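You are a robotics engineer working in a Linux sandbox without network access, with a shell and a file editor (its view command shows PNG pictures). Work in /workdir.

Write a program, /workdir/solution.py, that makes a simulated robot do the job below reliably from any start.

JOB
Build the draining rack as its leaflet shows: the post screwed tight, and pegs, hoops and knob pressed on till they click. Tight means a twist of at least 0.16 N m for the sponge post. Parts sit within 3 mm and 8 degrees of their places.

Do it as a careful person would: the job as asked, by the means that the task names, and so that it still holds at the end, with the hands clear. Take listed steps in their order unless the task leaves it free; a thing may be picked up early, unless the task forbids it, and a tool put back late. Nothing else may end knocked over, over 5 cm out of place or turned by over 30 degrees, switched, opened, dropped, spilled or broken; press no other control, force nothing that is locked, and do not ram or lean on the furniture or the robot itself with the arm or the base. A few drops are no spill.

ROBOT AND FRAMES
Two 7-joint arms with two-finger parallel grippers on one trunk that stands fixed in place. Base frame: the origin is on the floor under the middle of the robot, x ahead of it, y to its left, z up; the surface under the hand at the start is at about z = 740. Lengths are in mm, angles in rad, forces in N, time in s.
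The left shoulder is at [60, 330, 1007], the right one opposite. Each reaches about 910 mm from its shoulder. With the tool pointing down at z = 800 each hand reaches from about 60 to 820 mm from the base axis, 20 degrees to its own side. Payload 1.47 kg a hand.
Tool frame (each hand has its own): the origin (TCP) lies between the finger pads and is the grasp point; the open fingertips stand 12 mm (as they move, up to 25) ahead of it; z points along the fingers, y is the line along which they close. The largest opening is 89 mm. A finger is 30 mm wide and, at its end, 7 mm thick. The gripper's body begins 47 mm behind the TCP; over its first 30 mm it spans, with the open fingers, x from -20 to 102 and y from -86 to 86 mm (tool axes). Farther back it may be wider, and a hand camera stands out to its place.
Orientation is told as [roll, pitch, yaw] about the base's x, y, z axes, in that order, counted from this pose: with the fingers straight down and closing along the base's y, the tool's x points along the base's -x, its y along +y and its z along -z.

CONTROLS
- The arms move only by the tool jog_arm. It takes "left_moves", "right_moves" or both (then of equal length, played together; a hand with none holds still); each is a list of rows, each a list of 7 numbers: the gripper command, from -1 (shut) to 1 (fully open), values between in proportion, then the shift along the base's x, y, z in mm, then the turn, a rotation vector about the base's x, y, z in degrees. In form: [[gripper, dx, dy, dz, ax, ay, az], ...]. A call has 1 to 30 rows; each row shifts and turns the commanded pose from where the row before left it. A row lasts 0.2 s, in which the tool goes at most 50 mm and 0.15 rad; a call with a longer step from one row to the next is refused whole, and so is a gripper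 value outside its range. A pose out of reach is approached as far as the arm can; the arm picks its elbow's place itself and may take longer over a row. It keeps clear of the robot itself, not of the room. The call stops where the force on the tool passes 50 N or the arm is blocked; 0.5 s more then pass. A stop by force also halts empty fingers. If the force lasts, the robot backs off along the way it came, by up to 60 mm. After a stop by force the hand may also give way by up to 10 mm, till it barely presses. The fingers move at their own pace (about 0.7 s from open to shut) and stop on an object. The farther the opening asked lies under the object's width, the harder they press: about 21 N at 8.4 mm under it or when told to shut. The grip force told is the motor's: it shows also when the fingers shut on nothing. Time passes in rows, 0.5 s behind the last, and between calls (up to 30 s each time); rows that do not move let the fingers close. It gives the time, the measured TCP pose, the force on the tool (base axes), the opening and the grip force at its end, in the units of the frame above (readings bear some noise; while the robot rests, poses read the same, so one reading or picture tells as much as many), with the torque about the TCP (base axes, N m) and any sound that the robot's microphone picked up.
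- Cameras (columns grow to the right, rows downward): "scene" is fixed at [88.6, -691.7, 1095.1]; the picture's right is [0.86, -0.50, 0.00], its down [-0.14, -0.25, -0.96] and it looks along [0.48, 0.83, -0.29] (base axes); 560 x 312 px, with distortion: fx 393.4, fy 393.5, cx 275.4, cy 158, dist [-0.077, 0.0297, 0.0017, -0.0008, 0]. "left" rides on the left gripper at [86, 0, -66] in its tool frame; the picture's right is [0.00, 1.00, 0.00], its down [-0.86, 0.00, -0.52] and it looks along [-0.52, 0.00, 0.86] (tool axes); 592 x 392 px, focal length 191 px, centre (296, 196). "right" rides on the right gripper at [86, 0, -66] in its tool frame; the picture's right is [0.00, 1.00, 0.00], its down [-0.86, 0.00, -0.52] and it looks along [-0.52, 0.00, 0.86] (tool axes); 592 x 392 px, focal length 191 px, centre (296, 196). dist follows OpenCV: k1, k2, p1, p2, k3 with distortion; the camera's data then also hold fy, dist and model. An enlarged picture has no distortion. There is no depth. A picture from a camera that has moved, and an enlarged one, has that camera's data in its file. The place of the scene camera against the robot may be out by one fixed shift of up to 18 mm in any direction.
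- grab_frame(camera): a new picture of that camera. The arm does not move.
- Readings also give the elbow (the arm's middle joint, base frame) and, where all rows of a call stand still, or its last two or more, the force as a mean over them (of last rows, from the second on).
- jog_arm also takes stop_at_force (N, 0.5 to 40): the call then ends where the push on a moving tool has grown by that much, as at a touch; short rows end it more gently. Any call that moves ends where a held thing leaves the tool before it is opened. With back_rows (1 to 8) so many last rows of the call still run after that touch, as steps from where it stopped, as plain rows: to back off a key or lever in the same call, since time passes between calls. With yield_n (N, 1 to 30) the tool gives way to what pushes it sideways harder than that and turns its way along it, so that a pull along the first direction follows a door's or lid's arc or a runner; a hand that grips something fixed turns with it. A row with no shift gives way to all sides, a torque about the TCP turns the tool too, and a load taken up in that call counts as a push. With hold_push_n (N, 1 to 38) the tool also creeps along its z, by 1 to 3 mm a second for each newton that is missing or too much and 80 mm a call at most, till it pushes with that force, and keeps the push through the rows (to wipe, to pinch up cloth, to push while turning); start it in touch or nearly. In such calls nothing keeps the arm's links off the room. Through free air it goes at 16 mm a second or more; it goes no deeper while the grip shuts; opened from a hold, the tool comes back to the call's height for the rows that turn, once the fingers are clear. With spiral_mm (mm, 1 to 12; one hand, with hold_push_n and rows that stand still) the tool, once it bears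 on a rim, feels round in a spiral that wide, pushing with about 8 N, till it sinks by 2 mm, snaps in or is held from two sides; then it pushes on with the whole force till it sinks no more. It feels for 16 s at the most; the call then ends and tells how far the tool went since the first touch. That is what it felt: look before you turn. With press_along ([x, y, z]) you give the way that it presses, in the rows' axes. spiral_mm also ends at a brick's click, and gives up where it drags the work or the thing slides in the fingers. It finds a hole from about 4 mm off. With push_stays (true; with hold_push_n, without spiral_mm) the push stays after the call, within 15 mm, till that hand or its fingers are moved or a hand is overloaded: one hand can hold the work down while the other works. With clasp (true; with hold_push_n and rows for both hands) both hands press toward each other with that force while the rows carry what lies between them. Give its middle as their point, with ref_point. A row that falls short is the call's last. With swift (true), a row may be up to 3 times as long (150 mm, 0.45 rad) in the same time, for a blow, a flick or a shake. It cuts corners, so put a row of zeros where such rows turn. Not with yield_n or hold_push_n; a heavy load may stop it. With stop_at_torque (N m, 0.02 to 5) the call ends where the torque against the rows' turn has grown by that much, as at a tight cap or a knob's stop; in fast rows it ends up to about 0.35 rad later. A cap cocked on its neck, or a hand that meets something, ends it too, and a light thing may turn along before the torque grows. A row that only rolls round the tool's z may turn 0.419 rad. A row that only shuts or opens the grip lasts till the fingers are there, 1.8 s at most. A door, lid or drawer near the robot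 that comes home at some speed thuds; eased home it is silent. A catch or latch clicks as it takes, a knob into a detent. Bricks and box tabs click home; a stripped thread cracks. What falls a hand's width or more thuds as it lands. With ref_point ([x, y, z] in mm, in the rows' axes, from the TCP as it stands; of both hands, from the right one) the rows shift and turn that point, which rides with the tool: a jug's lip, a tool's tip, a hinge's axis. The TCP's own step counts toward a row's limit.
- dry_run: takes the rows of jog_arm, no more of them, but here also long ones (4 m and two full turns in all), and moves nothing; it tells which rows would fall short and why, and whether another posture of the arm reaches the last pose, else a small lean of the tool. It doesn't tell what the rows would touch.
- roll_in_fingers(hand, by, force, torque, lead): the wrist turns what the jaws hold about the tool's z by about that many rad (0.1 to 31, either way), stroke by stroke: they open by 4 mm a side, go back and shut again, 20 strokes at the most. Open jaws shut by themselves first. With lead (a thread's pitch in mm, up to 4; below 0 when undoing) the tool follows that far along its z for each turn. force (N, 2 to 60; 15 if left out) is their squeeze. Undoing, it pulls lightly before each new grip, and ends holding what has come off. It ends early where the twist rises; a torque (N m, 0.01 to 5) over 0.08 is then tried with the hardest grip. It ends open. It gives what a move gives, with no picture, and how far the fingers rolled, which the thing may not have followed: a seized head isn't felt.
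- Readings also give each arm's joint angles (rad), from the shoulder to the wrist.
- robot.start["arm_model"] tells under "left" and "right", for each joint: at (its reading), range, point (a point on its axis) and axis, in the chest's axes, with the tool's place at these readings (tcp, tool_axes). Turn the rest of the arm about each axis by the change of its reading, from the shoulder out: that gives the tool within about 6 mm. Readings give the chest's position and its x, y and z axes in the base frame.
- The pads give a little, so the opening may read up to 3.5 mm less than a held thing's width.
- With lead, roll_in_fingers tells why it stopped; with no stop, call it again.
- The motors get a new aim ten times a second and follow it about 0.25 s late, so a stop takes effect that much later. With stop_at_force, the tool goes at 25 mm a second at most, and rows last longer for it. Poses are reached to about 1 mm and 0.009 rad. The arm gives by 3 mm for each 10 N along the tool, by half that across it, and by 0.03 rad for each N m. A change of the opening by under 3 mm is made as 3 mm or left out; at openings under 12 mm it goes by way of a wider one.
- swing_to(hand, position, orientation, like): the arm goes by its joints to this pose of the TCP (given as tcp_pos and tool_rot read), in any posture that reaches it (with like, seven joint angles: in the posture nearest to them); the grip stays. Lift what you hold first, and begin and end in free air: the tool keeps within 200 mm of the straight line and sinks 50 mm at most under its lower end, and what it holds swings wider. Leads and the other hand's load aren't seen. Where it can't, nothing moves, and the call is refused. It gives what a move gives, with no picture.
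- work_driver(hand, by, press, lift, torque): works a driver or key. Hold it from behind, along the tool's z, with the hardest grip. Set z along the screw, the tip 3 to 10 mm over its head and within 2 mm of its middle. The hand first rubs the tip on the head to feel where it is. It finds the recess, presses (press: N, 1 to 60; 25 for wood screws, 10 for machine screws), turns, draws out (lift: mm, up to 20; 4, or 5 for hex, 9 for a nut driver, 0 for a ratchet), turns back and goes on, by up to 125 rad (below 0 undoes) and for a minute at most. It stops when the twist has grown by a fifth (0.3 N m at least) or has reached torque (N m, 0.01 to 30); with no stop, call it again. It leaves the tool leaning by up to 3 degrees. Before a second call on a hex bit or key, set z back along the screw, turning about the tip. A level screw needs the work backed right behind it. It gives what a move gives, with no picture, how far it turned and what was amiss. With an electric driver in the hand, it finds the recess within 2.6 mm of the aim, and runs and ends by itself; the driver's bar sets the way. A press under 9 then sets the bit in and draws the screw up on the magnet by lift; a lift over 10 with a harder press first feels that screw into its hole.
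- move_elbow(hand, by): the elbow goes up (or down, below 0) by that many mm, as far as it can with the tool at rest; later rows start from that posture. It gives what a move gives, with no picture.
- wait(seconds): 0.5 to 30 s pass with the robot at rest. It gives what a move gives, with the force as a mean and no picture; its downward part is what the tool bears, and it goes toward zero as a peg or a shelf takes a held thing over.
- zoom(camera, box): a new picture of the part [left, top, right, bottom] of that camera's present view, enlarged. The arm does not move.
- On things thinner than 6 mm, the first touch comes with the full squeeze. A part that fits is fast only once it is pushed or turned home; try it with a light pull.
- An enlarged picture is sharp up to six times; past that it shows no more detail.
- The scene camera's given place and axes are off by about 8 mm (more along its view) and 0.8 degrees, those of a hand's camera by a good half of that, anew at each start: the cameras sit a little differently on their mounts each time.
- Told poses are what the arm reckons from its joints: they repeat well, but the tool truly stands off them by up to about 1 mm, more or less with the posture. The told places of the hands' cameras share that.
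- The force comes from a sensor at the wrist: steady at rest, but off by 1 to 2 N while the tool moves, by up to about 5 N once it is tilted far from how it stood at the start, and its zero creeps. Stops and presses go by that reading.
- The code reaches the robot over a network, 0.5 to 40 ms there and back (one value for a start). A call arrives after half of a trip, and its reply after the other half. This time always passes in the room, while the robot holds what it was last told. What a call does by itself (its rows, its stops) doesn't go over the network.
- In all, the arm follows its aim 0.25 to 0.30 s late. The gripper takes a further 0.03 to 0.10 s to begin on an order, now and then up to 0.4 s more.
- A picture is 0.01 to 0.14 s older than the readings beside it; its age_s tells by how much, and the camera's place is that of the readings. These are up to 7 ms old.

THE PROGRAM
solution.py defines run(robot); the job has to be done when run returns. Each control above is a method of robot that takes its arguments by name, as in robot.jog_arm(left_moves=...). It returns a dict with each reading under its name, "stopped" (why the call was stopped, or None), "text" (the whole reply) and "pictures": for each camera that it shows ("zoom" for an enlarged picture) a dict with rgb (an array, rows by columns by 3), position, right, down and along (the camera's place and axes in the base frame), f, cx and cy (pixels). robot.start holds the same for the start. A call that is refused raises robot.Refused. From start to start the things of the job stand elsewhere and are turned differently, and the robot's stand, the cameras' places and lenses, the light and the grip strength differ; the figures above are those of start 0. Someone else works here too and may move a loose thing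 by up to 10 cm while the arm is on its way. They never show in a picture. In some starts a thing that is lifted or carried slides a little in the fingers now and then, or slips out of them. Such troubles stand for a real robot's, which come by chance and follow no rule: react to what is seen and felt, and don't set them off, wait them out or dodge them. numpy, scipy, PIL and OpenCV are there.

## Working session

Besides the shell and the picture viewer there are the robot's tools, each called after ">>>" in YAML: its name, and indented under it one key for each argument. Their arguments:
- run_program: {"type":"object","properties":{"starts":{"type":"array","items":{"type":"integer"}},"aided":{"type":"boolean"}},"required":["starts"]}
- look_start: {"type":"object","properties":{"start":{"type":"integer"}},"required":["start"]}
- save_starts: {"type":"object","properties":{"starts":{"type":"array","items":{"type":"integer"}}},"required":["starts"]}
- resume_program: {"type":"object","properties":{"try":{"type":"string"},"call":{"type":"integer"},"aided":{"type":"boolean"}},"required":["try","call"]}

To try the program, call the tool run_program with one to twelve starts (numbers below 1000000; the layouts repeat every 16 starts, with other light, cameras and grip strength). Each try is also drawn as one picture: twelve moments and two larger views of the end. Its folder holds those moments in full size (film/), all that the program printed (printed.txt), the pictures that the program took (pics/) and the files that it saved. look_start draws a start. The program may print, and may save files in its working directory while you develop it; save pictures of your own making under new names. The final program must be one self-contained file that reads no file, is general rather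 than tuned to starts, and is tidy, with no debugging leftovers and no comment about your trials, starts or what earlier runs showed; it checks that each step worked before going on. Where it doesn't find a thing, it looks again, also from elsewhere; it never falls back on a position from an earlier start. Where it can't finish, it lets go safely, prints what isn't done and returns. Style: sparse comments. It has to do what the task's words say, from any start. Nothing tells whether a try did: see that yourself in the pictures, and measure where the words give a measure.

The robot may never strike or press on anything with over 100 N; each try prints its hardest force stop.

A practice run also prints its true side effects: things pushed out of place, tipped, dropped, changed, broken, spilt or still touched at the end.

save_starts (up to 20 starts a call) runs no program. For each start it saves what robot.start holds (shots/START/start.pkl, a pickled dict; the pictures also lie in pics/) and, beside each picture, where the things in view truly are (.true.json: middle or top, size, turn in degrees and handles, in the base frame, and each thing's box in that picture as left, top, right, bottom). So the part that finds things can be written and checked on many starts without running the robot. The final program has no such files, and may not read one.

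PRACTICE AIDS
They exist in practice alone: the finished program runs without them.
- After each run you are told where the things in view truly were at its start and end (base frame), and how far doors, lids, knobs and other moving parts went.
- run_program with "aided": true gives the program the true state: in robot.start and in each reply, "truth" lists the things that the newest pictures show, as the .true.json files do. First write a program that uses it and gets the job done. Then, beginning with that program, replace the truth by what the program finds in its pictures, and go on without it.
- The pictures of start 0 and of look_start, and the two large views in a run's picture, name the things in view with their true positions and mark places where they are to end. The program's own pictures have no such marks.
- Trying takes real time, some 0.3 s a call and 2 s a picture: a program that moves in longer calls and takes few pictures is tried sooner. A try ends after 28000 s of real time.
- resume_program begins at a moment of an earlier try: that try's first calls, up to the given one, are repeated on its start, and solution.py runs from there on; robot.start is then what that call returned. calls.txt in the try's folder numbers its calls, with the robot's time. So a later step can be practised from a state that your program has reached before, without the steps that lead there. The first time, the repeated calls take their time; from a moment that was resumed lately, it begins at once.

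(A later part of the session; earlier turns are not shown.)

```bash
cd /workdir; wc -l src/*.py dev/*.py; cat src/h_job.py
```

```text
    95 src/a_math.py
   163 src/b_shapes.py
   229 src/c_arm.py
   162 src/d_vision.py
   296 src/e_find.py
    85 src/f_terrain.py
   234 src/g_plan.py
   600 src/h_job.py
    39 dev/base1.py
    27 dev/cal1.py
    31 dev/col1.py
    34 dev/collect.py
    17 dev/cover.py
    16 dev/covplot.py
     7 dev/covsum.py
     3 dev/data.py
    20 dev/drop.py
    22 dev/drops.py
     3 dev/ed.py
    65 dev/env.py
    43 dev/fing1.py
    13 dev/follow.py
   100 dev/geo0.py
    10 dev/held.py
   108 dev/hooks.py
    20 dev/ik1.py
    15 dev/ins.py
    15 dev/ins2.py
    10 dev/leaf1.py
    91 dev/lib0.py
    20 dev/loadtest.py
    30 dev/meas1.py
    41 dev/meas2.py
    36 dev/meas3.py
    31 dev/mkres.py
    20 dev/mont.py
    20 dev/mouth.py
     0 dev/only.py
    15 dev/pins.py
    37 dev/plan1.py
    20 dev/plan2.py
    13 dev/plans.py
    21 dev/res.py
    21 dev/shapefit.py
    27 dev/sm.py
    17 dev/srch.py
    24 dev/sur1.py
    20 dev/sur2.py
    15 dev/top1.py
    27 dev/x1.py
  3028 total
# ---------------------------------------------------------------- the job

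SURVEY = [(480, 15, 110, -470), (650, 25, 110, -470), (650, 25, 320, -300), (650, 25, 520, -110), (480, 15, 520, -110), (480, 15, 320, -300)]
TWIST = 0.25                # N m; the post is tight from 0.16 on
SLIDES = [np.array([(x, 0, z, 0, swing, 0) for x in (0, -7, 7) for z in (0, -6, -12, 6) for swing in swings])
          for swings in ((0, -0.15, 0.15), (-0.3, 0.3, -0.45, 0.45))]
POKES = [STILL] + [shift(*radius * spin(Z * angle)[0]) for radius, count in ((1.9, 6), (3.6, 12)) for angle in np.arange(count) * 2 * np.pi / count]


def overhead(x, y, lean=0.0, z=1000.0):
    return join(np.array([x, y, z, 0, -np.radians(lean), np.pi]))


def parking(arm):
    return overhead(310, 520 * arm.outward)


@lru_cache(None)
def part_skin(kind):
    return skin(kind.solids, 7)


class Job:
    def __init__(self, robot):
        readings = dict(robot.start)
        self.arms = [Arm(robot, readings, side) for side in ("left", "right")]
        self.planner = Planner(self.arms)
        self.base = self.leaflet = self.clutter = self.area = self.bounds = None
        self.loose = []
        self.fitted = []        # seats that have their part
        self.fast = []          # seats whose part has clicked or is screwed tight
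        self.lost = None        # a part that isn't where it was last known to be
        self.found = None       # the part that was last found by a search
        self.busy = None        # the arm at work
        self.move = None        # the move that it is making
        self.hold = None        # the pose, in its tool's frame, of the part that it holds

    # ------------------------------------------------------------ knowing where things are

    def rack(self):
        return [Part(seat.kind, self.base @ seat.pose) for seat in self.fitted]

    def fixtures(self):
        return [Part(BASE, self.base), self.leaflet]

    def things(self, *but):
        return self.fixtures() + self.rack() + [part for part in self.loose if part not in but]

    def terrain(self, *but):
        return Terrain(self.clutter, self.things(*but))

    def survey(self, z):
        self.park()
        views = []
        for x, lean, *sides in SURVEY:
            move_both(self.arms, [overhead(x, y, lean, z) for y in sides])
            views += [arm.look() for arm in self.arms]
        move_both(self.arms, [parking(arm) for arm in self.arms])
        for arm in self.arms:
            arm.rest()
        return views

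    def get_bearings(self):
        for z in (1000, 970, 1030):
            views = self.survey(z)
            for arm in self.arms:
                arm.white = table_colour([view for view in views if view.arm is arm])
            quality, base = find_base(views, (400, -400), (880, 400))
            if quality > 0.25:
                break
        else:
            raise Trouble("the base is not to be seen")
        seen = [calibrate(arm, [view for view in views if view.arm is arm], base) for arm in self.arms]
        self.base = frame(seen[0][:3, :3], (*np.mean(seen, 0)[:2, 3], TABLE))
        for arm, pose in zip(self.arms, seen):
            arm.stand = shift(*(self.base - pose)[:3, 3])
        self.leaflet = Part(LEAFLET, find_leaflet(views, self.base))
        self.bounds = self.base[:2, 3] - (310, 390), self.base[:2, 3] + (290, 530)
        for kind, count in KIT.items():
            self.loose += locate(kind, views, *self.bounds, self.things(), count, kind.tilts[:1], 0.7)
        self.area = np.array([self.base[:2, 3]] + [part.middle[:2] for part in self.loose])
        self.clutter = clutter_map(views, self.things(), self.area[:, 0].min() - 20)

    def views_over(self, spot, points=None):
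        """Three pictures of a place from well above it; enlarged ones, if points are given."""
        arm = self.busy if self.busy and spot[1] * self.busy.outward > -150 else self.arms[int(spot[1] < 0)]
        if self.hold is not None:
            arm = self.busy
        else:
            self.employ(arm, 89)
        views = []
        for x, y in ((-20, -70), (-20, 70), (-120, 0)):
            self.travel(arm, overhead(np.clip(spot[0] + x, 300, 690), spot[1] + y, 25, 940))
            views.append(arm.look(points, 30))
        return views

    def lose(self, part):
        self.loose.remove(part)
        self.lost = part

    def search(self):
        """Looks for the lost part, first round about and then all over the table, and closely at whatever might be it."""
        kind, spot = self.lost.kind, self.lost.middle[:2]
        ground, others = Terrain(self.clutter, self.fixtures()), self.things()[1:]
        for z in (None, 980, 1020):
            views = self.survey(z) if z else self.views_over(spot)
            low, high = np.add(self.bounds, [[-100], [100]]) if z else (spot - 190, spot + 190)
            tried = []
            for score, guess in candidates(kind, views, low, high, others, ground):
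                if score > 0.8 and len(tried) < 3 and not any(near(guess, pose, 40, 181) for pose in tried):
                    tried.append(guess.pose)
                    middle = guess.middle[:2]
                    close = self.views_over(middle, np.vstack(guess.solids))
                    for score, part in candidates(kind, close, middle - 60, middle + 60, others, ground)[:1]:
                        if score > 1.2:
                            self.lost, self.found = None, part
                            self.loose.append(part)
                            return
        raise Trouble(f"the {kind.name} is nowhere to be seen")

    def sight_part(self, arm, part):
        """Corrects a loose part's pose by a close look."""
        view = arm.look(np.vstack(part.solids), 25)
        hidden = screens([view], part, self.things(part))
        pose, quality = refine(part, [view], hidden)
        if quality < (0.15 if part is self.found else 0.35):
            return False
        part.pose = pose
        if part.kind.marks and pose[2, 2] > 0.9:
            part.pose = true_turn(part, view, hidden[0])
            part.pose = refine(part, [view], hidden, (2, 1))[0]
        return True

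    def sight_load(self, view):
        """Corrects the pose of the part in the hand, which may have slid along the pads or swung between them."""
        def hold(x):
            return self.hold @ centre @ nudge(x) @ inv(centre)

        kind, centre, hidden = self.move.part.kind, self.move.grip.centre, view.hand(body=False)
        eye = apply(inv(self.hold), LENS[:3, 3])
        looks = [(kind.solids, kind.colour, 0.08)] + [([face], "white", 0.15) for face in kind.faces if face[0, 2] < eye[2] - 25]
        outlines = [Outline(view, solids, colour, lambda x: view.tool @ hold(x), hidden, error) for solids, colour, error in looks]
        spread = np.array([2.5, 0.4, 1.2, 0.08 if kind is HOOP else 0.008, 0.05, 0.008])
        x, quality = fit(outlines, spread, (5, 3, 2, 1))
        for slides in SLIDES:
            if quality < 0.8:
                fits = [fit(outlines, spread * (2, 1, 4, 1, 3, 1), (5, 3, 2, 1), slide) for slide in slides]
                fits = [(x, quality)] + [(y, share - 0.1 - 0.01 * norm(y / spread)) for y, share in fits]
                x, quality = max(fits, key=lambda result: result[1])
        if quality > 0.3:
            self.hold = hold(x)
        return quality > 0.3

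    def sight_rack(self, view, reaches=(4, 2, 1)):
        """Corrects the base's pose by its studs, its ring and the parts on it."""
        def place(x):
            return self.base @ nudge([*x[:3], 0, 0, x[3]])

        load = [] if self.hold is None else [Part(self.move.part.kind, view.tool @ self.hold)]
        rack = self.rack()
        close = load + rack + [part for part in self.loose if norm(part.middle - self.base[:3, 3]) < 300]
        hidden = view.hand() | view.cover([solid for part in close for solid in part.solids], 1 + view.f / 150)
        outlines = [Outline(view, solids, "white", place, hidden, 0.08) for solids in (STUD_TOPS, RING_TOP)]
        for part, seat in zip(rack, self.fitted):
            hidden = screens([view], part, [other for other in close if other is not part])[0]
            outlines.append(Outline(view, placed(seat.pose, seat.kind.solids), seat.kind.colour, place, hidden, 0.2))
        x, quality = fit(outlines, (reaches[0], reaches[0], 0.7, 0.005 * reaches[0]), reaches)
        if quality > 0.35:
            self.base = place(x)
        return quality > 0.35

    def find_rack(self):
        """Finds the base again after it has been moved."""
        views = self.views_over(self.base[:2, 3])
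        if sum(self.sight_rack(view, (8, 5, 3, 2)) for view in views) < 2:
            _, pose = find_base(views, self.base[:2, 3] - 130, self.base[:2, 3] + 130)
            if pose is not None:
                self.base = max(alike(BASE, pose), key=lambda pose: pose[:3, 0] @ self.base[:3, 0])
            if not sum(self.sight_rack(view, (8, 5, 3, 2)) for view in views):
                raise Trouble("the base is not to be seen")

    def sits(self, seat):
        """Whether a look shows the part in its seat."""
        arm = self.busy
        self.travel(arm, shift(z=25) @ arm.pose @ shift(z=-30), arm.pose)
        view = arm.look(placed(self.base @ seat.pose, [np.vstack(seat.kind.solids)])[0], 55)
        self.sight_rack(view)
        part = Part(seat.kind, self.base @ seat.pose)
        others = [other for other in self.things() if norm((other.middle - part.middle)[:2]) > 3]
        solids = seat.kind.solids[-1:] if seat.kind is DIVIDER else seat.kind.solids
        outline = Outline(view, solids, seat.kind.colour, lambda x: shift(*x) @ part.pose, screens([view], part, others)[0])
        x, quality = fit([outline], (1, 1, 2), (3, 2, 1))
        if quality > 0.3 and norm(x) < 3:
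            return True
        self.fitted.remove(seat)
        self.lost = part
        self.search()
        if near(self.found, part.pose, 4, 8):
            self.loose.remove(self.found)
            self.fitted.append(seat)
        return seat in self.fitted

    # ------------------------------------------------------------ getting about

    def route(self, arm, goal):
        """A path up, over whatever is in the way, and down to where the hand is still clear above a tool pose."""
        terrain = self.terrain()
        points = np.vstack(hand_skin(round(arm.opening), round(arm.asked if self.hold is None else arm.opening)))
        if self.hold is not None:
            points = np.vstack([points, apply(self.hold, part_skin(self.move.part.kind))])
        start, change = arm.course(goal)
        way = start + change * np.linspace(0, 1, 4 * int(duration(change)) + 5)[:, None]
        poses = join(way)
        wrists = np.stack([arm.wrist(poses), arm.follow(poses[None], arm.read("joint angles"))[2][0]], 1)
        depth = np.maximum(terrain.depth(apply(poses, points), 22), terrain.depth(wrists, "wrist") + 45)
        top = way[:, 2] + np.maximum(depth + 15, 0)
        way[:, 2] = np.minimum(np.maximum.accumulate(top), np.maximum.accumulate(top[::-1])[::-1])
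        reach = arm.wrist(join(way)) - arm.pivots[0]
        way[:, :2] -= 1.1 * unit(reach[:, :2]) * np.maximum(norm(reach, axis=1, keepdims=True) - STRETCH + 4, 0)
        return np.concatenate([paced([start, way[0]], 1.5), paced(way)[1:]])

    def travel(self, arm, *goals):
        """Takes the route to the first of some goals that the arm can get to."""
        stopped = "it would fall short"
        for goal in goals:
            path = self.route(arm, goal)
            if arm.reaches(path):
                stopped = arm.jog(arm.rows(path))
                self.check_load()
                if not stopped and norm((arm.pose - path[-1])[:3, 3]) < 12:
                    return
                break
        self.planner.failed.append((arm, goal))
        raise Trouble(f"the {arm.side} hand did not get through ({stopped or 'it fell short'})")

    def rise(self):
        if self.busy:
            self.travel(self.busy, self.busy.pose)

    def park(self):
        if self.busy:
            self.rise()
            self.busy.asked = 89.0
            self.travel(self.busy, parking(self.busy))
            self.busy.rest()
        self.busy = None

    def employ(self, arm, opening):
        """Gets an empty hand ready, with the other one out of its way."""
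        if self.busy is arm:
            self.rise()
        else:
            self.park()
        self.busy, arm.asked = arm, float(opening)

    def check_load(self):
        if self.hold is not None and self.busy.opening < min(0.5 * self.move.grip.width, 8):
            self.lost, self.hold = Part(self.move.part.kind, self.busy.pose @ self.hold), None
            raise Trouble(f"the {self.lost.kind.name} has slipped out of the fingers")

    # ------------------------------------------------------------ handling parts

    def rests(self, kind, terrain, tilts):
        spots = terrain.free_spots(self.area, self.base[:2, 3] - (170, 0), 3)
        return [shift(*spot) @ turn(Z, yaw) @ kind.rest(tilt) for spot in spots for tilt in tilts for yaw in kind.turns(tilt, 45)]

    def plan(self, part, seat, detour, *without):
        terrain = self.terrain(part, *without)
        rests = self.rests(part.kind, terrain, part.kind.tilts[:2]) if detour else ()
        return self.planner.plan(part, terrain, self.busy, self.base @ seat.pose, rests)

    def choose(self, parts, seat):
        """The best next move for filling a seat. If every part for it is hemmed in: moving a neighbour, or any grip that fits."""
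        for detour, most in ((False, 6), (True, 30)):
            move = min((self.plan(part, seat, detour) for part in parts), key=lambda move: move.cost)
            if move.cost < most:
                return move
        for part in parts:
            neighbours = sorted((other for other in self.loose if other is not part), key=lambda other: norm(other.middle - part.middle))
< truncated lines 332-337 >
...eturn move
        return next(filter(None, (self.planner.improvise(part, self.terrain(part)) for part in parts)), None)

    def make_room(self, part):
        """Rakes a part out of a place where it can't be gripped, or draws the base away from the leaflet."""
        ground = Terrain(self.clutter, [thing for thing in self.things(part) if thing.pose[2, 3] < TABLE + 50])
        stroke = self.planner.stroke(part, self.terrain(part), ground)
        offset = part.middle - self.base[:3, 3]
        if stroke and (offset[0] < 81 or norm(stroke[2]) > 30):
            arm, tool, way = stroke
            self.employ(arm, 0)
            self.planner.failed.append((arm, tool))
            self.travel(arm, tool)
            self.lose(part)
            if arm.move(tool, 15, stop_at_force=2):
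                arm.move(shift(z=-1) @ arm.pose)
            arm.move(shift(*way) @ arm.pose, 12, stop_at_force=10)
            arm.move(shift(*-3 * unit(way) + 2 * Z) @ arm.pose)
            self.find_rack()
        elif offset[0] > 0 and norm(offset) < 260 and self.base[0, 3] > self.leaflet.pose[0, 3] - 220:
            front = -np.sign(self.base[0, 1])
            self.draw([(x, 59 * front) for x in (-49, 0, 25, 50)], 45 * front * self.base[:3, 1])
            self.lose(part)
        else:
            self.park()
            self.lose(part)
            raise Trouble(f"no {part.kind.name} is within reach")

    def draw(self, spots, way):
        """Hooks the shut fingertips behind an edge of the base, at one of some spots on its floor, and draws it along."""
        before = self.base
        tools = np.array([alike(PEG, before @ shift(*spot, FLOOR)) for spot in spots]) @ FINGERTIPS[0]
        arm, tool = self.planner.best(self.arms, tools, (0,), self.terrain(), shift(z=13), shift(*16 * unit(way) + 13 * Z))
        self.employ(arm, 0)
        self.travel(arm, shift(z=60) @ tool)
        if self.sight_rack(arm.look(apply(self.base, RING_TOP[0]), 130)):
            arm.move(shift(z=8) @ self.base @ inv(before) @ tool, stop_at_force=5)
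            arm.lower(12, 2, 1)
            arm.move(shift(z=1.2) @ arm.pose)
            arm.move(shift(*way + 14 * unit(way)) @ arm.pose, 12, stop_at_force=18)
            arm.move(shift(*unit(way) * -5) @ arm.pose)
            self.base = shift(*way) @ self.base
        self.find_rack()

    def pick(self, move):
        """Takes the part, unless a close look shows that the move has to be planned anew."""
        arm, part, grip, expected = move.arm, move.part, move.grip, move.part.pose
        self.employ(arm, grip.gap)
        self.travel(arm, shift(z=40) @ move.pick @ shift(z=-50), shift(z=55) @ move.pick)
        if not self.sight_part(arm, part):
            self.lose(part)
            return False
        tool = part.pose @ inv(expected) @ move.pick
        if norm((tool - move.pick)[:3, 3]) > 6 or norm(turn_between(tool, move.pick)) > 0.12:
            return False
        self.travel(arm, tool @ BACK)
        self.planner.failed.append((arm, tool))
        end = tool if move.goal is None else move.goal @ grip.pose
        if not (np.isfinite(arm.strain(np.array([tool, end]), self.terrain(part), -np.inf)).all()
                and arm.reaches(np.concatenate([arm.line(tool), self.route(arm, end), [end]]))):
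            self.planner.failed.append((arm, end))
            return False
        self.found = None
        if arm.move(tool @ BACK, 3, stop_at_force=7) or arm.move(tool, 3, stop_at_force=7):
            raise Trouble(f"the fingers met something on the way to the {part.kind.name}")
        miss = (inv(arm.pose) @ tool)[:3, 3] * (1, 0, 1)
        arm.grip(0)
        if not -4.5 < arm.opening - grip.width < 3 + 0.3 * abs(grip.skew):
            arm.grip(grip.gap)
            raise Trouble(f"the fingers did not shut on the {part.kind.name}")
        if part.astray and (arm.move(shift(z=3) @ arm.pose @ BACK, 5, stop_at_force=9) or arm.move(shift(z=45) @ arm.pose, 9, stop_at_force=9)):
            arm.grip(grip.gap)
            self.lose(part)
            raise Trouble(f"the {part.kind.name} is caught under something")
        self.planner.failed.pop()
        self.loose.remove(part)
        self.move, self.hold = move, shift(*miss) @ inv(grip.pose)
        return True

    def release(self, arm):
        self.check_load()
        arm.grip(max(self.move.grip.width + 14, arm.opening + 10))
        self.hold = None
        arm.move(arm.pose @ BACK)

    def put_down(self, arm, rest):
        kind = self.move.part.kind
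        self.travel(arm, rest @ inv(self.hold))
        self.sight_load(arm.look(apply(arm.pose @ self.hold, part_skin(kind)), 25))
        arm.move(shift(z=10) @ rest @ inv(self.hold), stop_at_force=7)
        arm.lower(20, 3)
        self.release(arm)
        self.loose.append(Part(kind, rest))

    def set_aside(self):
        """Puts what the hand holds on a free piece of table: the way it rests, or else the way it is held."""
        kind, terrain, grip = self.move.part.kind, self.terrain(), self.move.grip
        held = Part(kind, self.busy.pose @ self.hold)
        level = shift(*-held.middle[:2], TABLE - np.vstack(held.solids)[:, 2].min()) @ held.pose
        spots = terrain.free_spots(self.area, self.base[:2, 3] - (170, 0), 3)
        anyhow = np.array([shift(*spot, z) @ turn(Z, np.arange(0, 360, 30)) @ level for spot in spots for z in (0, 8)])
        for rests in (np.array([alike(kind, rest) for rest in self.rests(kind, terrain, kind.tilts)]), anyhow):
            with suppress(NoRoom):
                arm, tool = self.planner.best([self.busy], rests @ inv(self.hold), (grip.width, grip.gap), terrain, shift(z=3))
                self.put_down(arm, tool @ self.hold)
                if rests is anyhow:
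                    self.lose(self.loose[-1])
                return
        raise Trouble(f"there is no place to put the {kind.name}")

    def peek(self, arm, tool, seat):
        """Sights the rack from where a hand that is turned like this has a seat in the middle of its picture."""
        spot = apply(self.base @ seat.pose, seat.entry * Z)
        self.travel(arm, shift(*(spot - apply(tool @ LENS, 190 * Z))) @ tool, shift(z=50) @ tool)
        view = arm.look(spot[None], 80)
        if not self.sight_rack(view):
            return False
        for under in self.rack():
            if under.kind in (PEG, POST) and norm(under.pose[:2, 3] - spot[:2]) < 10:
                hidden = view.hand() | view.cover(placed(view.tool @ self.hold, seat.kind.solids), 3)
                pin = Outline(view, under.kind.solids[-1:], None, lambda x: shift(*x) @ under.pose, hidden)
                x, quality = fit([pin], (1.2, 1.2), (2.5, 1.5, 1))
                self.base = shift(*x * (quality > 0.5)) @ self.base
        return True

    def insert(self, arm, seat):
        """Brings the held part to its seat and feels its way in."""
        def aim(above=0.0):
            return shift(z=above) @ self.base @ seat.pose @ heading @ inv(self.hold)

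        def height():
            self.check_load()
            return (arm.pose - aim() + self.base)[2, 3] - TABLE

        def check_room():
            self.planner.best([arm], aim(1), (self.move.grip.width, self.move.grip.gap), self.terrain(), STILL)

        heading = inv(self.base @ seat.pose) @ self.move.goal
        if seat.kind is POST:
            self.travel(arm, aim(seat.entry + 10))
            before = arm.pose
            arm.jog(arm.rolls(2.6))
            heading = heading @ turn(Z, np.degrees(turn_between(before, arm.pose)[2]))
        for pokes in (7, 7, len(POKES)):
            if not self.peek(arm, aim(), seat):
                self.find_rack()
                check_room()
            for _ in range(3):
                self.travel(arm, aim(seat.entry + 10))
                arm.move(aim(seat.entry + 10), stop_at_force=7)
                self.check_load()
                seen = self.sight_load(arm.look(apply(arm.pose @ self.hold, part_skin(seat.kind)), 15))
                if seat.kind is POST and not (seen and angle_between(aim()[:3, 2], -Z) < 4):
                    raise Trouble("the post has swung between the fingers")
                if norm((arm.pose - aim(seat.entry + 10))[:3, 3]) < 5:
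                    break
                check_room()
            for offset in POKES[:pokes]:
                for above in (6, 4):
                    arm.move(offset @ aim(seat.entry + above))
                arm.lower(seat.entry + 7, 2.5)
                touch = height()
                arm.bear(8, touch + 3)
                if height() < min(seat.entry - 3, 8.5) + 2.5 * (touch - height() > 3.5):
                    return
                arm.move(shift(z=seat.entry + 6 - height()) @ arm.pose)
            if not seen:
                break
        self.planner.failed.append((arm, aim()))
        raise Trouble(f"the {seat.kind.name} does not go onto its seat")

    def press(self, seat):
        """Presses a part home with the shut fingertips; tells whether it clicked."""
        def top():
            return self.base @ seat.pose @ shift(z=seat.kind.height)

        before = top()
        arm, tool = self.planner.best(self.arms, alike(PEG, before)[:, None] @ FINGERTIPS, (0,), self.terrain(), shift(z=12))
        self.employ(arm, 0)
        self.travel(arm, shift(z=30) @ tool)
        self.sight_rack(arm.look(apply(self.base @ seat.pose, part_skin(seat.kind)), 55))
        arm.move(shift(z=8) @ top() @ inv(before) @ tool, 2, stop_at_force=7)
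        arm.lower(14, 2.5)
        arm.bear(34, 12)
        return bool(arm.heard)

    # ------------------------------------------------------------ the post

    def draw_near(self, seat):
        """Hooks the ring and draws the base in until an upright hand can get over the post's stud."""
        for _ in range(3):
            offset = min(((arm.pivots[0] - (self.base @ seat.pose)[:3, 3]) * (1, 1, 0) for arm in self.arms), key=norm)
            if norm(offset) < 690:
                return
            self.draw([RING], unit(offset) * (norm(offset) - 682))

    def screw(self, arm):
        """Runs the post down its thread by rolling the wrist, with a fresh grip for each stroke."""
        for stroke in range(7):
            before = arm.twist(arm.pose[:3, 3])
            arm.jog(arm.rolls(-2.7), hold_push_n=5)
            self.check_load()
            place = arm.pose[:3, 3]
            if stroke == 6 or stroke > 2 and arm.twist(place) - before > 0.06:
                return
            arm.grip(30)
            arm.move(shift(z=3) @ arm.pose)
            arm.jog(arm.rolls(2.7))
            arm.move(frame(arm.pose[:3, :3], place))
            arm.grip(0)

    def tighten(self, seat):
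        """Turns the post by its knurled foot until the wrist feels the twist; tells whether it has."""
        shaft = Part(replace(POST, solids=POST.solids[2:]), self.base @ seat.pose)
        terrain = Terrain(self.clutter, [thing for thing in self.things() if thing.kind is not POST] + [shaft])
        tools, middle = alike(POST, shaft.pose)[:, None] @ np.array([grip.pose for grip in FOOT_GRIPS]), shaft.pose[:3, 3]
        arm, tool = self.planner.best(self.arms, tools, (30, 44), terrain, STILL, about(middle, -20), about(middle, -40))
        self.employ(arm, 44)
        self.travel(arm, shift(z=20) @ tool @ shift(z=-30), tool)
        self.sight_rack(arm.look(np.vstack(shaft.solids), 55))
        tool, middle = self.base @ seat.pose @ inv(shaft.pose) @ tool, (self.base @ seat.pose)[:3, 3]
        self.travel(arm, tool)
        if arm.move(tool, stop_at_force=7):
            self.planner.failed.append((arm, tool))
            raise Trouble("the fingers met something on the way to the post's foot")
        idle, twists = arm.twist(middle), [0.0, 0.0]
        arm.grip(0)
        while len(twists) < 20 and twists[-1] < TWIST:
            arm.move(about(middle, -2.2) @ arm.pose, 2)
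            twists.append(arm.twist(middle) - idle)
        arm.grip(44)
        return twists[-1] > TWIST or np.mean(twists[-6:]) > 0.8 * TWIST

    # ------------------------------------------------------------ one step, and all of them

    def fill(self, seat):
        """Makes one move towards filling a seat."""
        parts = [part for part in self.loose if part.kind is seat.kind]
        if not parts:
            self.lost = Part(seat.kind, self.base)
            return
        if self.busy and self.busy.contorted:
            self.park()
        if seat.kind is POST and not parts[0].astray:
            self.draw_near(seat)
        parts = [part for part in parts if part.astray] or parts
        move = self.choose(parts, seat)
        if not move:
            self.make_room(parts[0])
        elif self.pick(move):
            if move.final:
                self.mount(move.arm, seat)
            elif move.goal is None:
                self.set_aside()
            else:
                self.put_down(move.arm, move.goal)

    def mount(self, arm, seat):
        self.insert(arm, seat)
        if seat.kind is POST:
            self.screw(arm)
        if seat.click and not arm.heard:
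            arm.bear(26, 10)
        if seat.click and arm.heard:
            self.fast.append(seat)
        self.release(arm)
        self.fitted.append(seat)

    def do(self, seat):
        troubles, self.planner.failed = 0, []
        for _ in range(45):
            try:
                self.rise()
                if self.hold is not None:
                    self.set_aside()
                elif self.lost:
                    self.search()
                elif seat not in self.fitted:
                    self.fill(seat)
                elif not self.sits(seat):
                    self.fast = [other for other in self.fast if other is not seat]
                elif seat in self.fast or not (seat.click or seat.kind is POST):
                    return
                elif self.press(seat) if seat.click else self.tighten(seat):
                    self.fast.append(seat)
            except Trouble as trouble:
                print(f"{seat.kind.name}: {trouble}")
                troubles += 1
                if troubles > 7:
                    break
        raise Trouble(f"the {seat.kind.name} could not be fitted")

    def let_go(self):
        """Ends with both hands empty and clear, whatever has happened."""
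        for _ in range(3):
            try:
                if self.hold is not None:
                    self.set_aside()
                self.park()
                return
            except Trouble as trouble:
                print(f"While letting go: {trouble}")


def run(robot):
    job, todo = Job(robot), list(STEPS)
    try:
        job.get_bearings()
        while todo:
            job.do(todo[0])
            todo.pop(0)
        print("The rack is built.")
    except Trouble as trouble:
        print(f"Stopped: {trouble}. Not done:", ", ".join(seat.kind.name for seat in todo))
    finally:
        job.let_go()
```

```bash
cd /workdir; sed -n 228,245p src/h_job.py; cat src/e_find.py
```

```text
                stopped = arm.jog(arm.rows(path))
                self.check_load()
                if not stopped and norm((arm.pose - path[-1])[:3, 3]) < 12:
                    return
                break
        self.planner.failed.append((arm, goal))
        raise Trouble(f"the {arm.side} hand did not get through ({stopped or 'it fell short'})")

    def rise(self):
        if self.busy:
            self.travel(self.busy, self.busy.pose)

    def park(self):
        if self.busy:
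            self.rise()
            self.busy.asked = 89.0
            self.travel(self.busy, parking(self.busy))
            self.busy.rest()
# ---------------------------------------------------------------- finding things

CELL = 4.0
UNSEEN = 0.4        # the share of a colour that is granted to what no view can see


def volume(views, colour, low, high, layers, hidden):
    """For each cell above a patch of table: how much the views show the colour there, and the weight of those that see it."""
    size = tuple(int(n) for n in (np.subtract(high, low)[::-1] // CELL + 1))
    total = np.zeros((layers, size[1], size[0], 2), np.float32)
    for view, mask in zip(views, hidden):
        seen = np.float32(mask == 0)
        image = np.dstack([np.float32(view.shows(colour)) * seen, seen])
        lens = np.array([[view.f, 0, view.centre[0]], [0, view.f, view.centre[1]], [0, 0, 1]]) @ inv(view.pose)[:3]
        for layer in range(layers):
            plane = np.array([[0, CELL, low[0]], [CELL, 0, low[1]], [0, 0, TABLE + (layer + 0.5) * CELL], [0, 0, 1]])
            total[layer] += cv2.warpPerspective(image, lens @ plane, size, flags=cv2.INTER_LINEAR | cv2.WARP_INVERSE_MAP)
    return total[..., 0] / (total[..., 1] + 0.05), total[..., 1]


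def probes(solids):
    """Points inside some solids on the table, and points on the table around them."""
    shares = (0.94, 0.8) if np.ptp(solids[0][:, 0]) > 200 else (0.65, 0.3)
    inside = np.vstack([s.mean(0) + share * (s[::len(s) // 10 * 2 + 1] - s.mean(0)) for s in solids for share in shares])
    print_ = np.zeros((400, 400), np.uint8)
    for solid in solids:
        if solid[:, 2].min() < TABLE + 20:
            cv2.fillConvexPoly(print_, cv2.convexHull(np.int32(solid[:, :2] + 200)), 1)
    around = cv2.findContours(cv2.dilate(print_, disc(9)), cv2.RETR_EXTERNAL, cv2.CHAIN_APPROX_NONE)[0][0][:, 0] - 200
    around = around[::len(around) // 24]
    return inside, np.c_[around, np.full(len(around), TABLE + 5)]


def guesses(kind, tilts, views, hidden, low, high):
    """Poses at which the pictures show this kind's colour and shape, the best first."""
    margin = 170 if kind is BASE else 70
    low, high = np.subtract(low, margin), np.add(high, margin)
    layers = int(max(apply(kind.rest(tilt), np.vstack(kind.solids))[:, 2].max() for tilt in tilts) - TABLE) // int(CELL) + 2
    filled, _ = volume(views, kind.colour, low, high, layers, hidden)
    edge = int(margin // CELL)
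    cells = np.argwhere(filled[:4, edge:-edge, edge:-edge].max(0) > 0.3) + edge
    found = []
    for tilt in tilts if len(cells) else ():
        shapes = probes(placed(kind.rest(tilt), kind.solids))
        poses = turn(Z, kind.turns(tilt, 4 if kind is BASE else 10))
        scores = []
        for pose in poses:
            steps = [np.int32(np.round((apply(pose, points) - (0, 0, TABLE + CELL / 2)) / CELL)) for points in shapes]
            inside, around = (filled[s[:, 2].clip(0), cells[:, :1] + s[:, 0], cells[:, 1:] + s[:, 1]].mean(1) for s in steps)
            scores.append(inside - 0.8 * around)
        best, score = np.argmax(scores, 0), np.max(scores, 0)
        while score.max() > 0.25:
            k = score.argmax()
            found.append((score[k], shift(*(low + cells[k] * CELL)) @ poses[best[k]] @ kind.rest(tilt)))
            score[norm(cells - cells[k], axis=1) * CELL < (100 if kind is BASE else 18)] = 0
    return sorted(found, key=lambda guess: -guess[0])


def moved(pose, centre):
    """The pose as a function of a small shift and a turn about a centre."""
    return lambda x: shift(*centre) @ nudge(x) @ shift(*-centre) @ pose


def refine(part, views, hidden, reaches=(6, 4, 2, 1)):
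    """The part's pose as its outline shows it, and the share of the outline that agrees."""
    place = moved(part.pose, part.middle)
    spread = (6, 6, 0, 0, 0, 0.15 if part.kind.folds or part.pose[2, 2] ** 2 < 0.9 else 0)
    x, quality = fit([Outline(view, part.kind.solids, part.kind.colour, place, mask) for view, mask in zip(views, hidden)],
                     np.multiply((1.5, 1.5, 1, 0.05, 0.05, 0.05), len(views)) if part.askew else spread, reaches)
    return place(x), quality


def screens(views, part, others):
    """For each view, the pixels in which the hand or another part may hide this part's outline."""
    masks = []
    for view in views:
        eye = view.pose[:3, 3]
        front = [o for o in others if o.kind in KIT and (o.kind.colour == part.kind.colour or norm(o.middle - eye) < norm(part.middle - eye) + 10)]
        masks.append(view.hand() | view.cover([solid for other in front for solid in other.solids], 1 + view.f / 150))
    return masks


def overlap(a, b):
    corners = [np.vstack([s for s in part.solids])[:, :2] for part in (a, b)]
    return cv2.intersectConvexConvex(*(cv2.convexHull(np.float32(c)) for c in corners))[0] > 60


def locate(kind, views, low, high, others, count, tilts, least):
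    """Up to count parts of a kind that lie within a patch of table, apart from the other parts."""
    hidden = [view.hand() for view in views]
    fits = []
    for score, pose in guesses(kind, tilts, views, hidden, low, high):
        part = Part(kind, pose)
        if len(fits) < 2 * count + 4 and not any(overlap(part, other) for other in others):
            part.pose, quality = refine(part, views, screens(views, part, others))
            fits.append((score, quality, part))
    found = []
    for score, quality, part in sorted(fits, key=lambda f: -f[0] - f[1]):
        if score + quality > least and not any(overlap(part, other) for other in others + found):
            found.append(part)
    return found[:count]


def colour_test(kind, views, others, ground):
    """A function that tells for points in space how much the views that see them show this kind's colour there."""
    images = []
    for view in views:
        image = view.shows(kind.colour)
        weight = 1.0 - view.hand()
        for other in others:
            if other.kind in KIT:
                weight *= np.where(view.cover(other.solids, 1), image * (other.kind.colour != kind.colour), 1)
        images.append(np.pad(np.float32(np.dstack([image * weight, weight]))[1:-1, 1:-1], ((1, 1), (1, 1), (0, 0))))

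    def shown(points):
        colour, weight = np.moveaxis(sum(sample(image, view.project(points)) for view, image in zip(views, images)), -1, 0)
        missing = np.maximum(3 - weight, 0)
        return (colour + UNSEEN * missing) / (weight + missing) - np.clip(ground.depth(points[..., None, :], 0) / 10 - 0.3, 0, 1)

    return shown


@lru_cache(None)
def core(kind):
    """Some points just under a part's surface."""
    points = np.vstack([0.85 * (skin([solid], 4) - solid.mean(0)) + solid.mean(0) for solid in kind.solids])
    return np.random.default_rng(0).permutation(points)[:120]


def strays(kind, shown, low, high):
    """Parts that may lie anyhow, on or against other things: random poses climb towards where the kind's colour is shown."""
    dice, middle = np.random.default_rng(0), core(kind).mean(0)
    points = core(kind) - middle
    slabs = np.moveaxis(np.mgrid[low[0]:high[0]:CELL, low[1]:high[1]:CELL, TABLE + 3:TABLE + 120:CELL], 0, -1)
    cells = np.vstack([slab[shown(slab) > 0.6] for slab in slabs])
    if not len(cells):
        return []
    rotations = Rotation.from_quat(dice.normal(size=(12000, 4))).as_matrix()
    poses = frame(rotations, dice.choice(cells, 12000) - (rotations @ dice.choice(points, 12000)[..., None])[..., 0])
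    scores = shown(apply(poses, points)).mean(1)
    for count, size in zip(np.geomspace(1500, 150, 160), np.geomspace(5, 0.4, 160)):
        best = np.argsort(-scores)[:int(count)]
        steps = size * dice.normal(size=(2, len(best), 3))
        tries = poses[best] @ frame(spin(steps[0] / norm(points, axis=1).max()), steps[1])
        score = shown(apply(tries, points)).mean(1)
        poses, scores = np.where((score > scores[best])[:, None, None], tries, poses[best]), np.maximum(score, scores[best])
    parts = []
    for pose in poses[np.argsort(-scores)] @ shift(*-middle):
        if len(parts) < 8 and not any(near(part, pose, 15, 30) for part in parts):
            parts.append(Part(kind, pose, True))
    return parts


def near(part, pose, distance, degrees):
    """Whether a part lies within this distance and angle of a pose, whatever its turn about its own axis."""
    return norm(part.middle - Part(part.kind, pose).middle) < distance and angle_between(part.pose[:3, 2], pose[:3, 2]) < degrees


def laid_flat(part, ground):
    """The part as it would rest on the table or on the base's floor, in the ways that are close to its pose."""
    for tilt in part.kind.tilts:
        ahead = part.pose[:, 2 if tilt % 180 else 0]
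        rest = Part(part.kind, turn(Z, np.degrees(np.arctan2(ahead[1], ahead[0]))) @ part.kind.rest(tilt))
        rest.pose = shift(*(part.middle - rest.middle)[:2], min(ground.top[ground.cells(part.middle)], FLOOR)) @ rest.pose
        if near(part, rest.pose, 15, 45):
            yield rest


def contrast(solids, pose, view, hidden):
    """How strongly a view shows edges along the outline of some solids."""
    outline = Outline(view, solids, None, lambda x: pose, hidden)
    outline.match(None, 0.5)
    return np.sum(np.sqrt(np.maximum(outline.strength, 0))) / (len(outline.strength) + 10)


def true_turn(part, view, hidden):
    """The part's pose, turned to where its marks lie on edges."""
    poses = part.pose @ turn(Z, wrap(part.kind.turns(0, 2), 360 / part.kind.folds))
    return max(poses, key=lambda pose: contrast(part.kind.marks, pose, view, hidden))


def right_way(part, view, hidden):
    """From -1 to 1: how much the end that faces the camera speaks for the part's lying this way round, and not the other."""
    for sign, pose in ((1, part.pose), (-1, part.pose @ part.kind.overturn)) if part.kind.ends else ():
        details, height, least = part.kind.ends
        if unit(apply(inv(pose), view.pose[:3, 3]) - height * Z)[2] * (1 if height else -1) > 0.35:
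            pose, quality = refine(replace(part, pose=pose), [view], [hidden], (3, 2, 1))
            shown = max(contrast(details, turned, view, hidden) for turned in pose @ turn(Z, part.kind.turns(0, 4)))
            return sign * np.clip(shown - least, -1, 1) * (quality > 0.4)
    return 0


def rate(part, views, others):
    """Refines a part's pose and tells how well its outline and its ends agree with the views."""
    hidden = screens(views, part, others)
    part.pose = refine(part, views, hidden, (3, 2, 1))[0]
    return np.mean([refine(part, [view], [mask], (2, 1))[1] + 0.1 * right_way(part, view, mask) for view, mask in zip(views, hidden)])


def candidates(expected, views, low, high, others, ground):
    """Where a part may be, as expected or lying anyhow: scores up to about 2 and parts, the best first."""
    kind = expected.kind
    shown = colour_test(kind, views, others, ground)
    parts = strays(kind, shown, low, high) + [Part(kind, expected.pose, True)]
    parts += [rest for part in parts for rest in laid_flat(part, ground)] + locate(kind, views, low, high, others, 3, kind.tilts, 0.5)
    if kind.ends:
        parts += [replace(part, pose=part.pose @ kind.overturn) for part in parts]
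    scores = [rate(part, views, others) + shown(apply(part.pose, core(kind))[None]).mean() + 0.07 * (not part.askew) for part in parts]
    flat = [part.pose for part in parts if not part.askew]
    return sorted(((score, part) for score, part in zip(scores, parts) if not (part.askew and any(near(part, pose, 3.5, 10) for pose in flat))),
                  key=lambda pair: -pair[0])


def find_base(views, low, high):
    """The base's pose to within some millimetres; its ring and studs tell which way round it lies."""
    hidden = [view.hand() for view in views]
    fits = []
    for _, pose in guesses(BASE, (0,), views, hidden, low, high)[:3]:
        for way in (0, 180):
            places, quality = [], 0
            for view, mask in zip(views, hidden):
                place = moved(pose @ turn(Z, way), pose[:3, 3])
                x, share = fit([Outline(view, [TRAY], "grey", place, mask), Outline(view, STUD_TOPS + RING_TOP, "white", place, mask)],
                               (10, 10, 0, 0, 0, 0.05), (14, 8, 4, 2))
                places.append(x)
                quality += share / len(views)
            fits.append((quality, place(np.median(places, 0))))
    return max(fits, key=lambda f: f[0], default=(0, None))


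def follow_base(views, base, seats):
    """The pose, within a hand's width of an earlier one, at which the views show the colours of the base and of the parts on it."""
    inside, around = (points - TABLE * Z for points in probes(placed(BASE.rest(0), BASE.solids)))
    tests = [("grey", inside, 1), ("grey", around, -1.5), ("grey", RING_TOP[0][:60:4] * (0.98, 0.98, 1), -0.7)]
    tests += [(seat.kind.colour, apply(seat.pose, core(seat.kind)[:16]), 0.25) for seat in seats if seat.kind.colour in HUES]
    images = {colour: [np.float32(view.shows(colour)) for view in views] for colour in {test[0] for test in tests}}
    dice, poses = np.random.default_rng(0), base[None]
    for size in (100, 25, 10, 4):
        x, y, angle = dice.uniform(-size, size, (3, 8000 if size > 50 else 3000))
        poses = shifts(np.c_[x, y, 0 * x]) @ dice.choice(poses, len(x)) @ turn(Z, angle / 4)
        score = sum(weight * sample(image, view.project(apply(poses, points))).mean(1)
                    for colour, points, weight in tests for view, image in zip(views, images[colour]))
        poses = poses[np.argsort(-score)[:10]]
    return poses[0]


def find_leaflet(views, base):
    """The leaflet leans behind the base: on its plane the prints in all views fall together."""
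    across, up = np.meshgrid(np.arange(-270, 271, 3.0), np.arange(3, 130, 3.0))
    sheet = np.stack([up * np.sin(LEAFLET_LEAN), across, up * np.cos(LEAFLET_LEAN)], -1)
    images = [np.dstack([np.log(view.smooth.mean(2) + 10), np.float32(view.hand() == 0)]) for view in views]

    def agreement(pose):
        prints = []
        for view, image in zip(views, images):
            pixels = view.project(apply(pose, sheet))
            light, free = np.moveaxis(sample(image, pixels), 2, 0)
            prints.append(np.tanh(10 * (light - cv2.GaussianBlur(light, (0, 0), 2))) * free * view.contains(pixels, 8))
        return (np.sum(prints, 0) ** 2 - np.sum(np.square(prints), 0)).mean(0)

    pose = shift(base[0, 3] + 125, base[1, 3], TABLE)
    for steps in ([shift(x) for x in range(-60, 121, 4)], turn(Z, np.arange(-8, 8.1)), [shift(x) for x in range(-6, 7, 2)]):
        pose = max((pose @ step for step in steps), key=lambda pose: agreement(pose).sum())
    columns = agreement(pose)
    columns = np.convolve(np.minimum(columns, np.median(columns) / 2), np.ones(131), "same")
    return pose @ shift(y=np.mean(across[0, columns > 0.985 * columns.max()]))


def calibrate(arm, views, base):
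    """Finds how the camera sits on this hand, from the fingers and the base. Gives the base's pose as this arm sees it."""
    def seen_from(view, pose):
        return lambda x: view.pose @ inv(nudge(x[:6])) @ inv(view.pose) @ pose(x)

    def tray(x):
        return shift(*x[6:9]) @ base @ turn(Z, x[9])

    for reaches in ((12, 8, 5), (4, 3, 2, 1)):
        outlines = []
        for view in views:
            root = view.cover(placed(view.tool, [box((-20, 20), (-90, 90), (-60, fingertip(view.opening) - 33))]))
            outlines += [Outline(view, finger_solids(view.opening), "black", seen_from(view, lambda x, tool=view.tool: tool), root, 0.2),
                         Outline(view, STUD_TOPS + RING_TOP, "white", seen_from(view, tray), None, 0.25)]
            if reaches[0] > 10:
                outlines.append(Outline(view, [TRAY], "grey", seen_from(view, tray), None, 1))
        x, _ = fit(outlines, [5] * 3 + [0.012] * 3 + [8, 8, 0.5, 2], reaches)
        base, arm.mount = tray(x), arm.mount @ nudge(x[:6])
    return base


def table_colour(views):
    spots = np.array([(x, y, TABLE) for x in range(450, 760, 10) for y in range(-300, 300, 10)])
    colours = np.vstack([sample(view.smooth, pixels[view.contains(pixels)])[:, 0] for view in views for pixels in [view.project(spots)]])
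    order = np.argsort(colours.sum(1))
    return np.median(colours[order[int(0.55 * len(order)):int(0.9 * len(order))]], 0)
```

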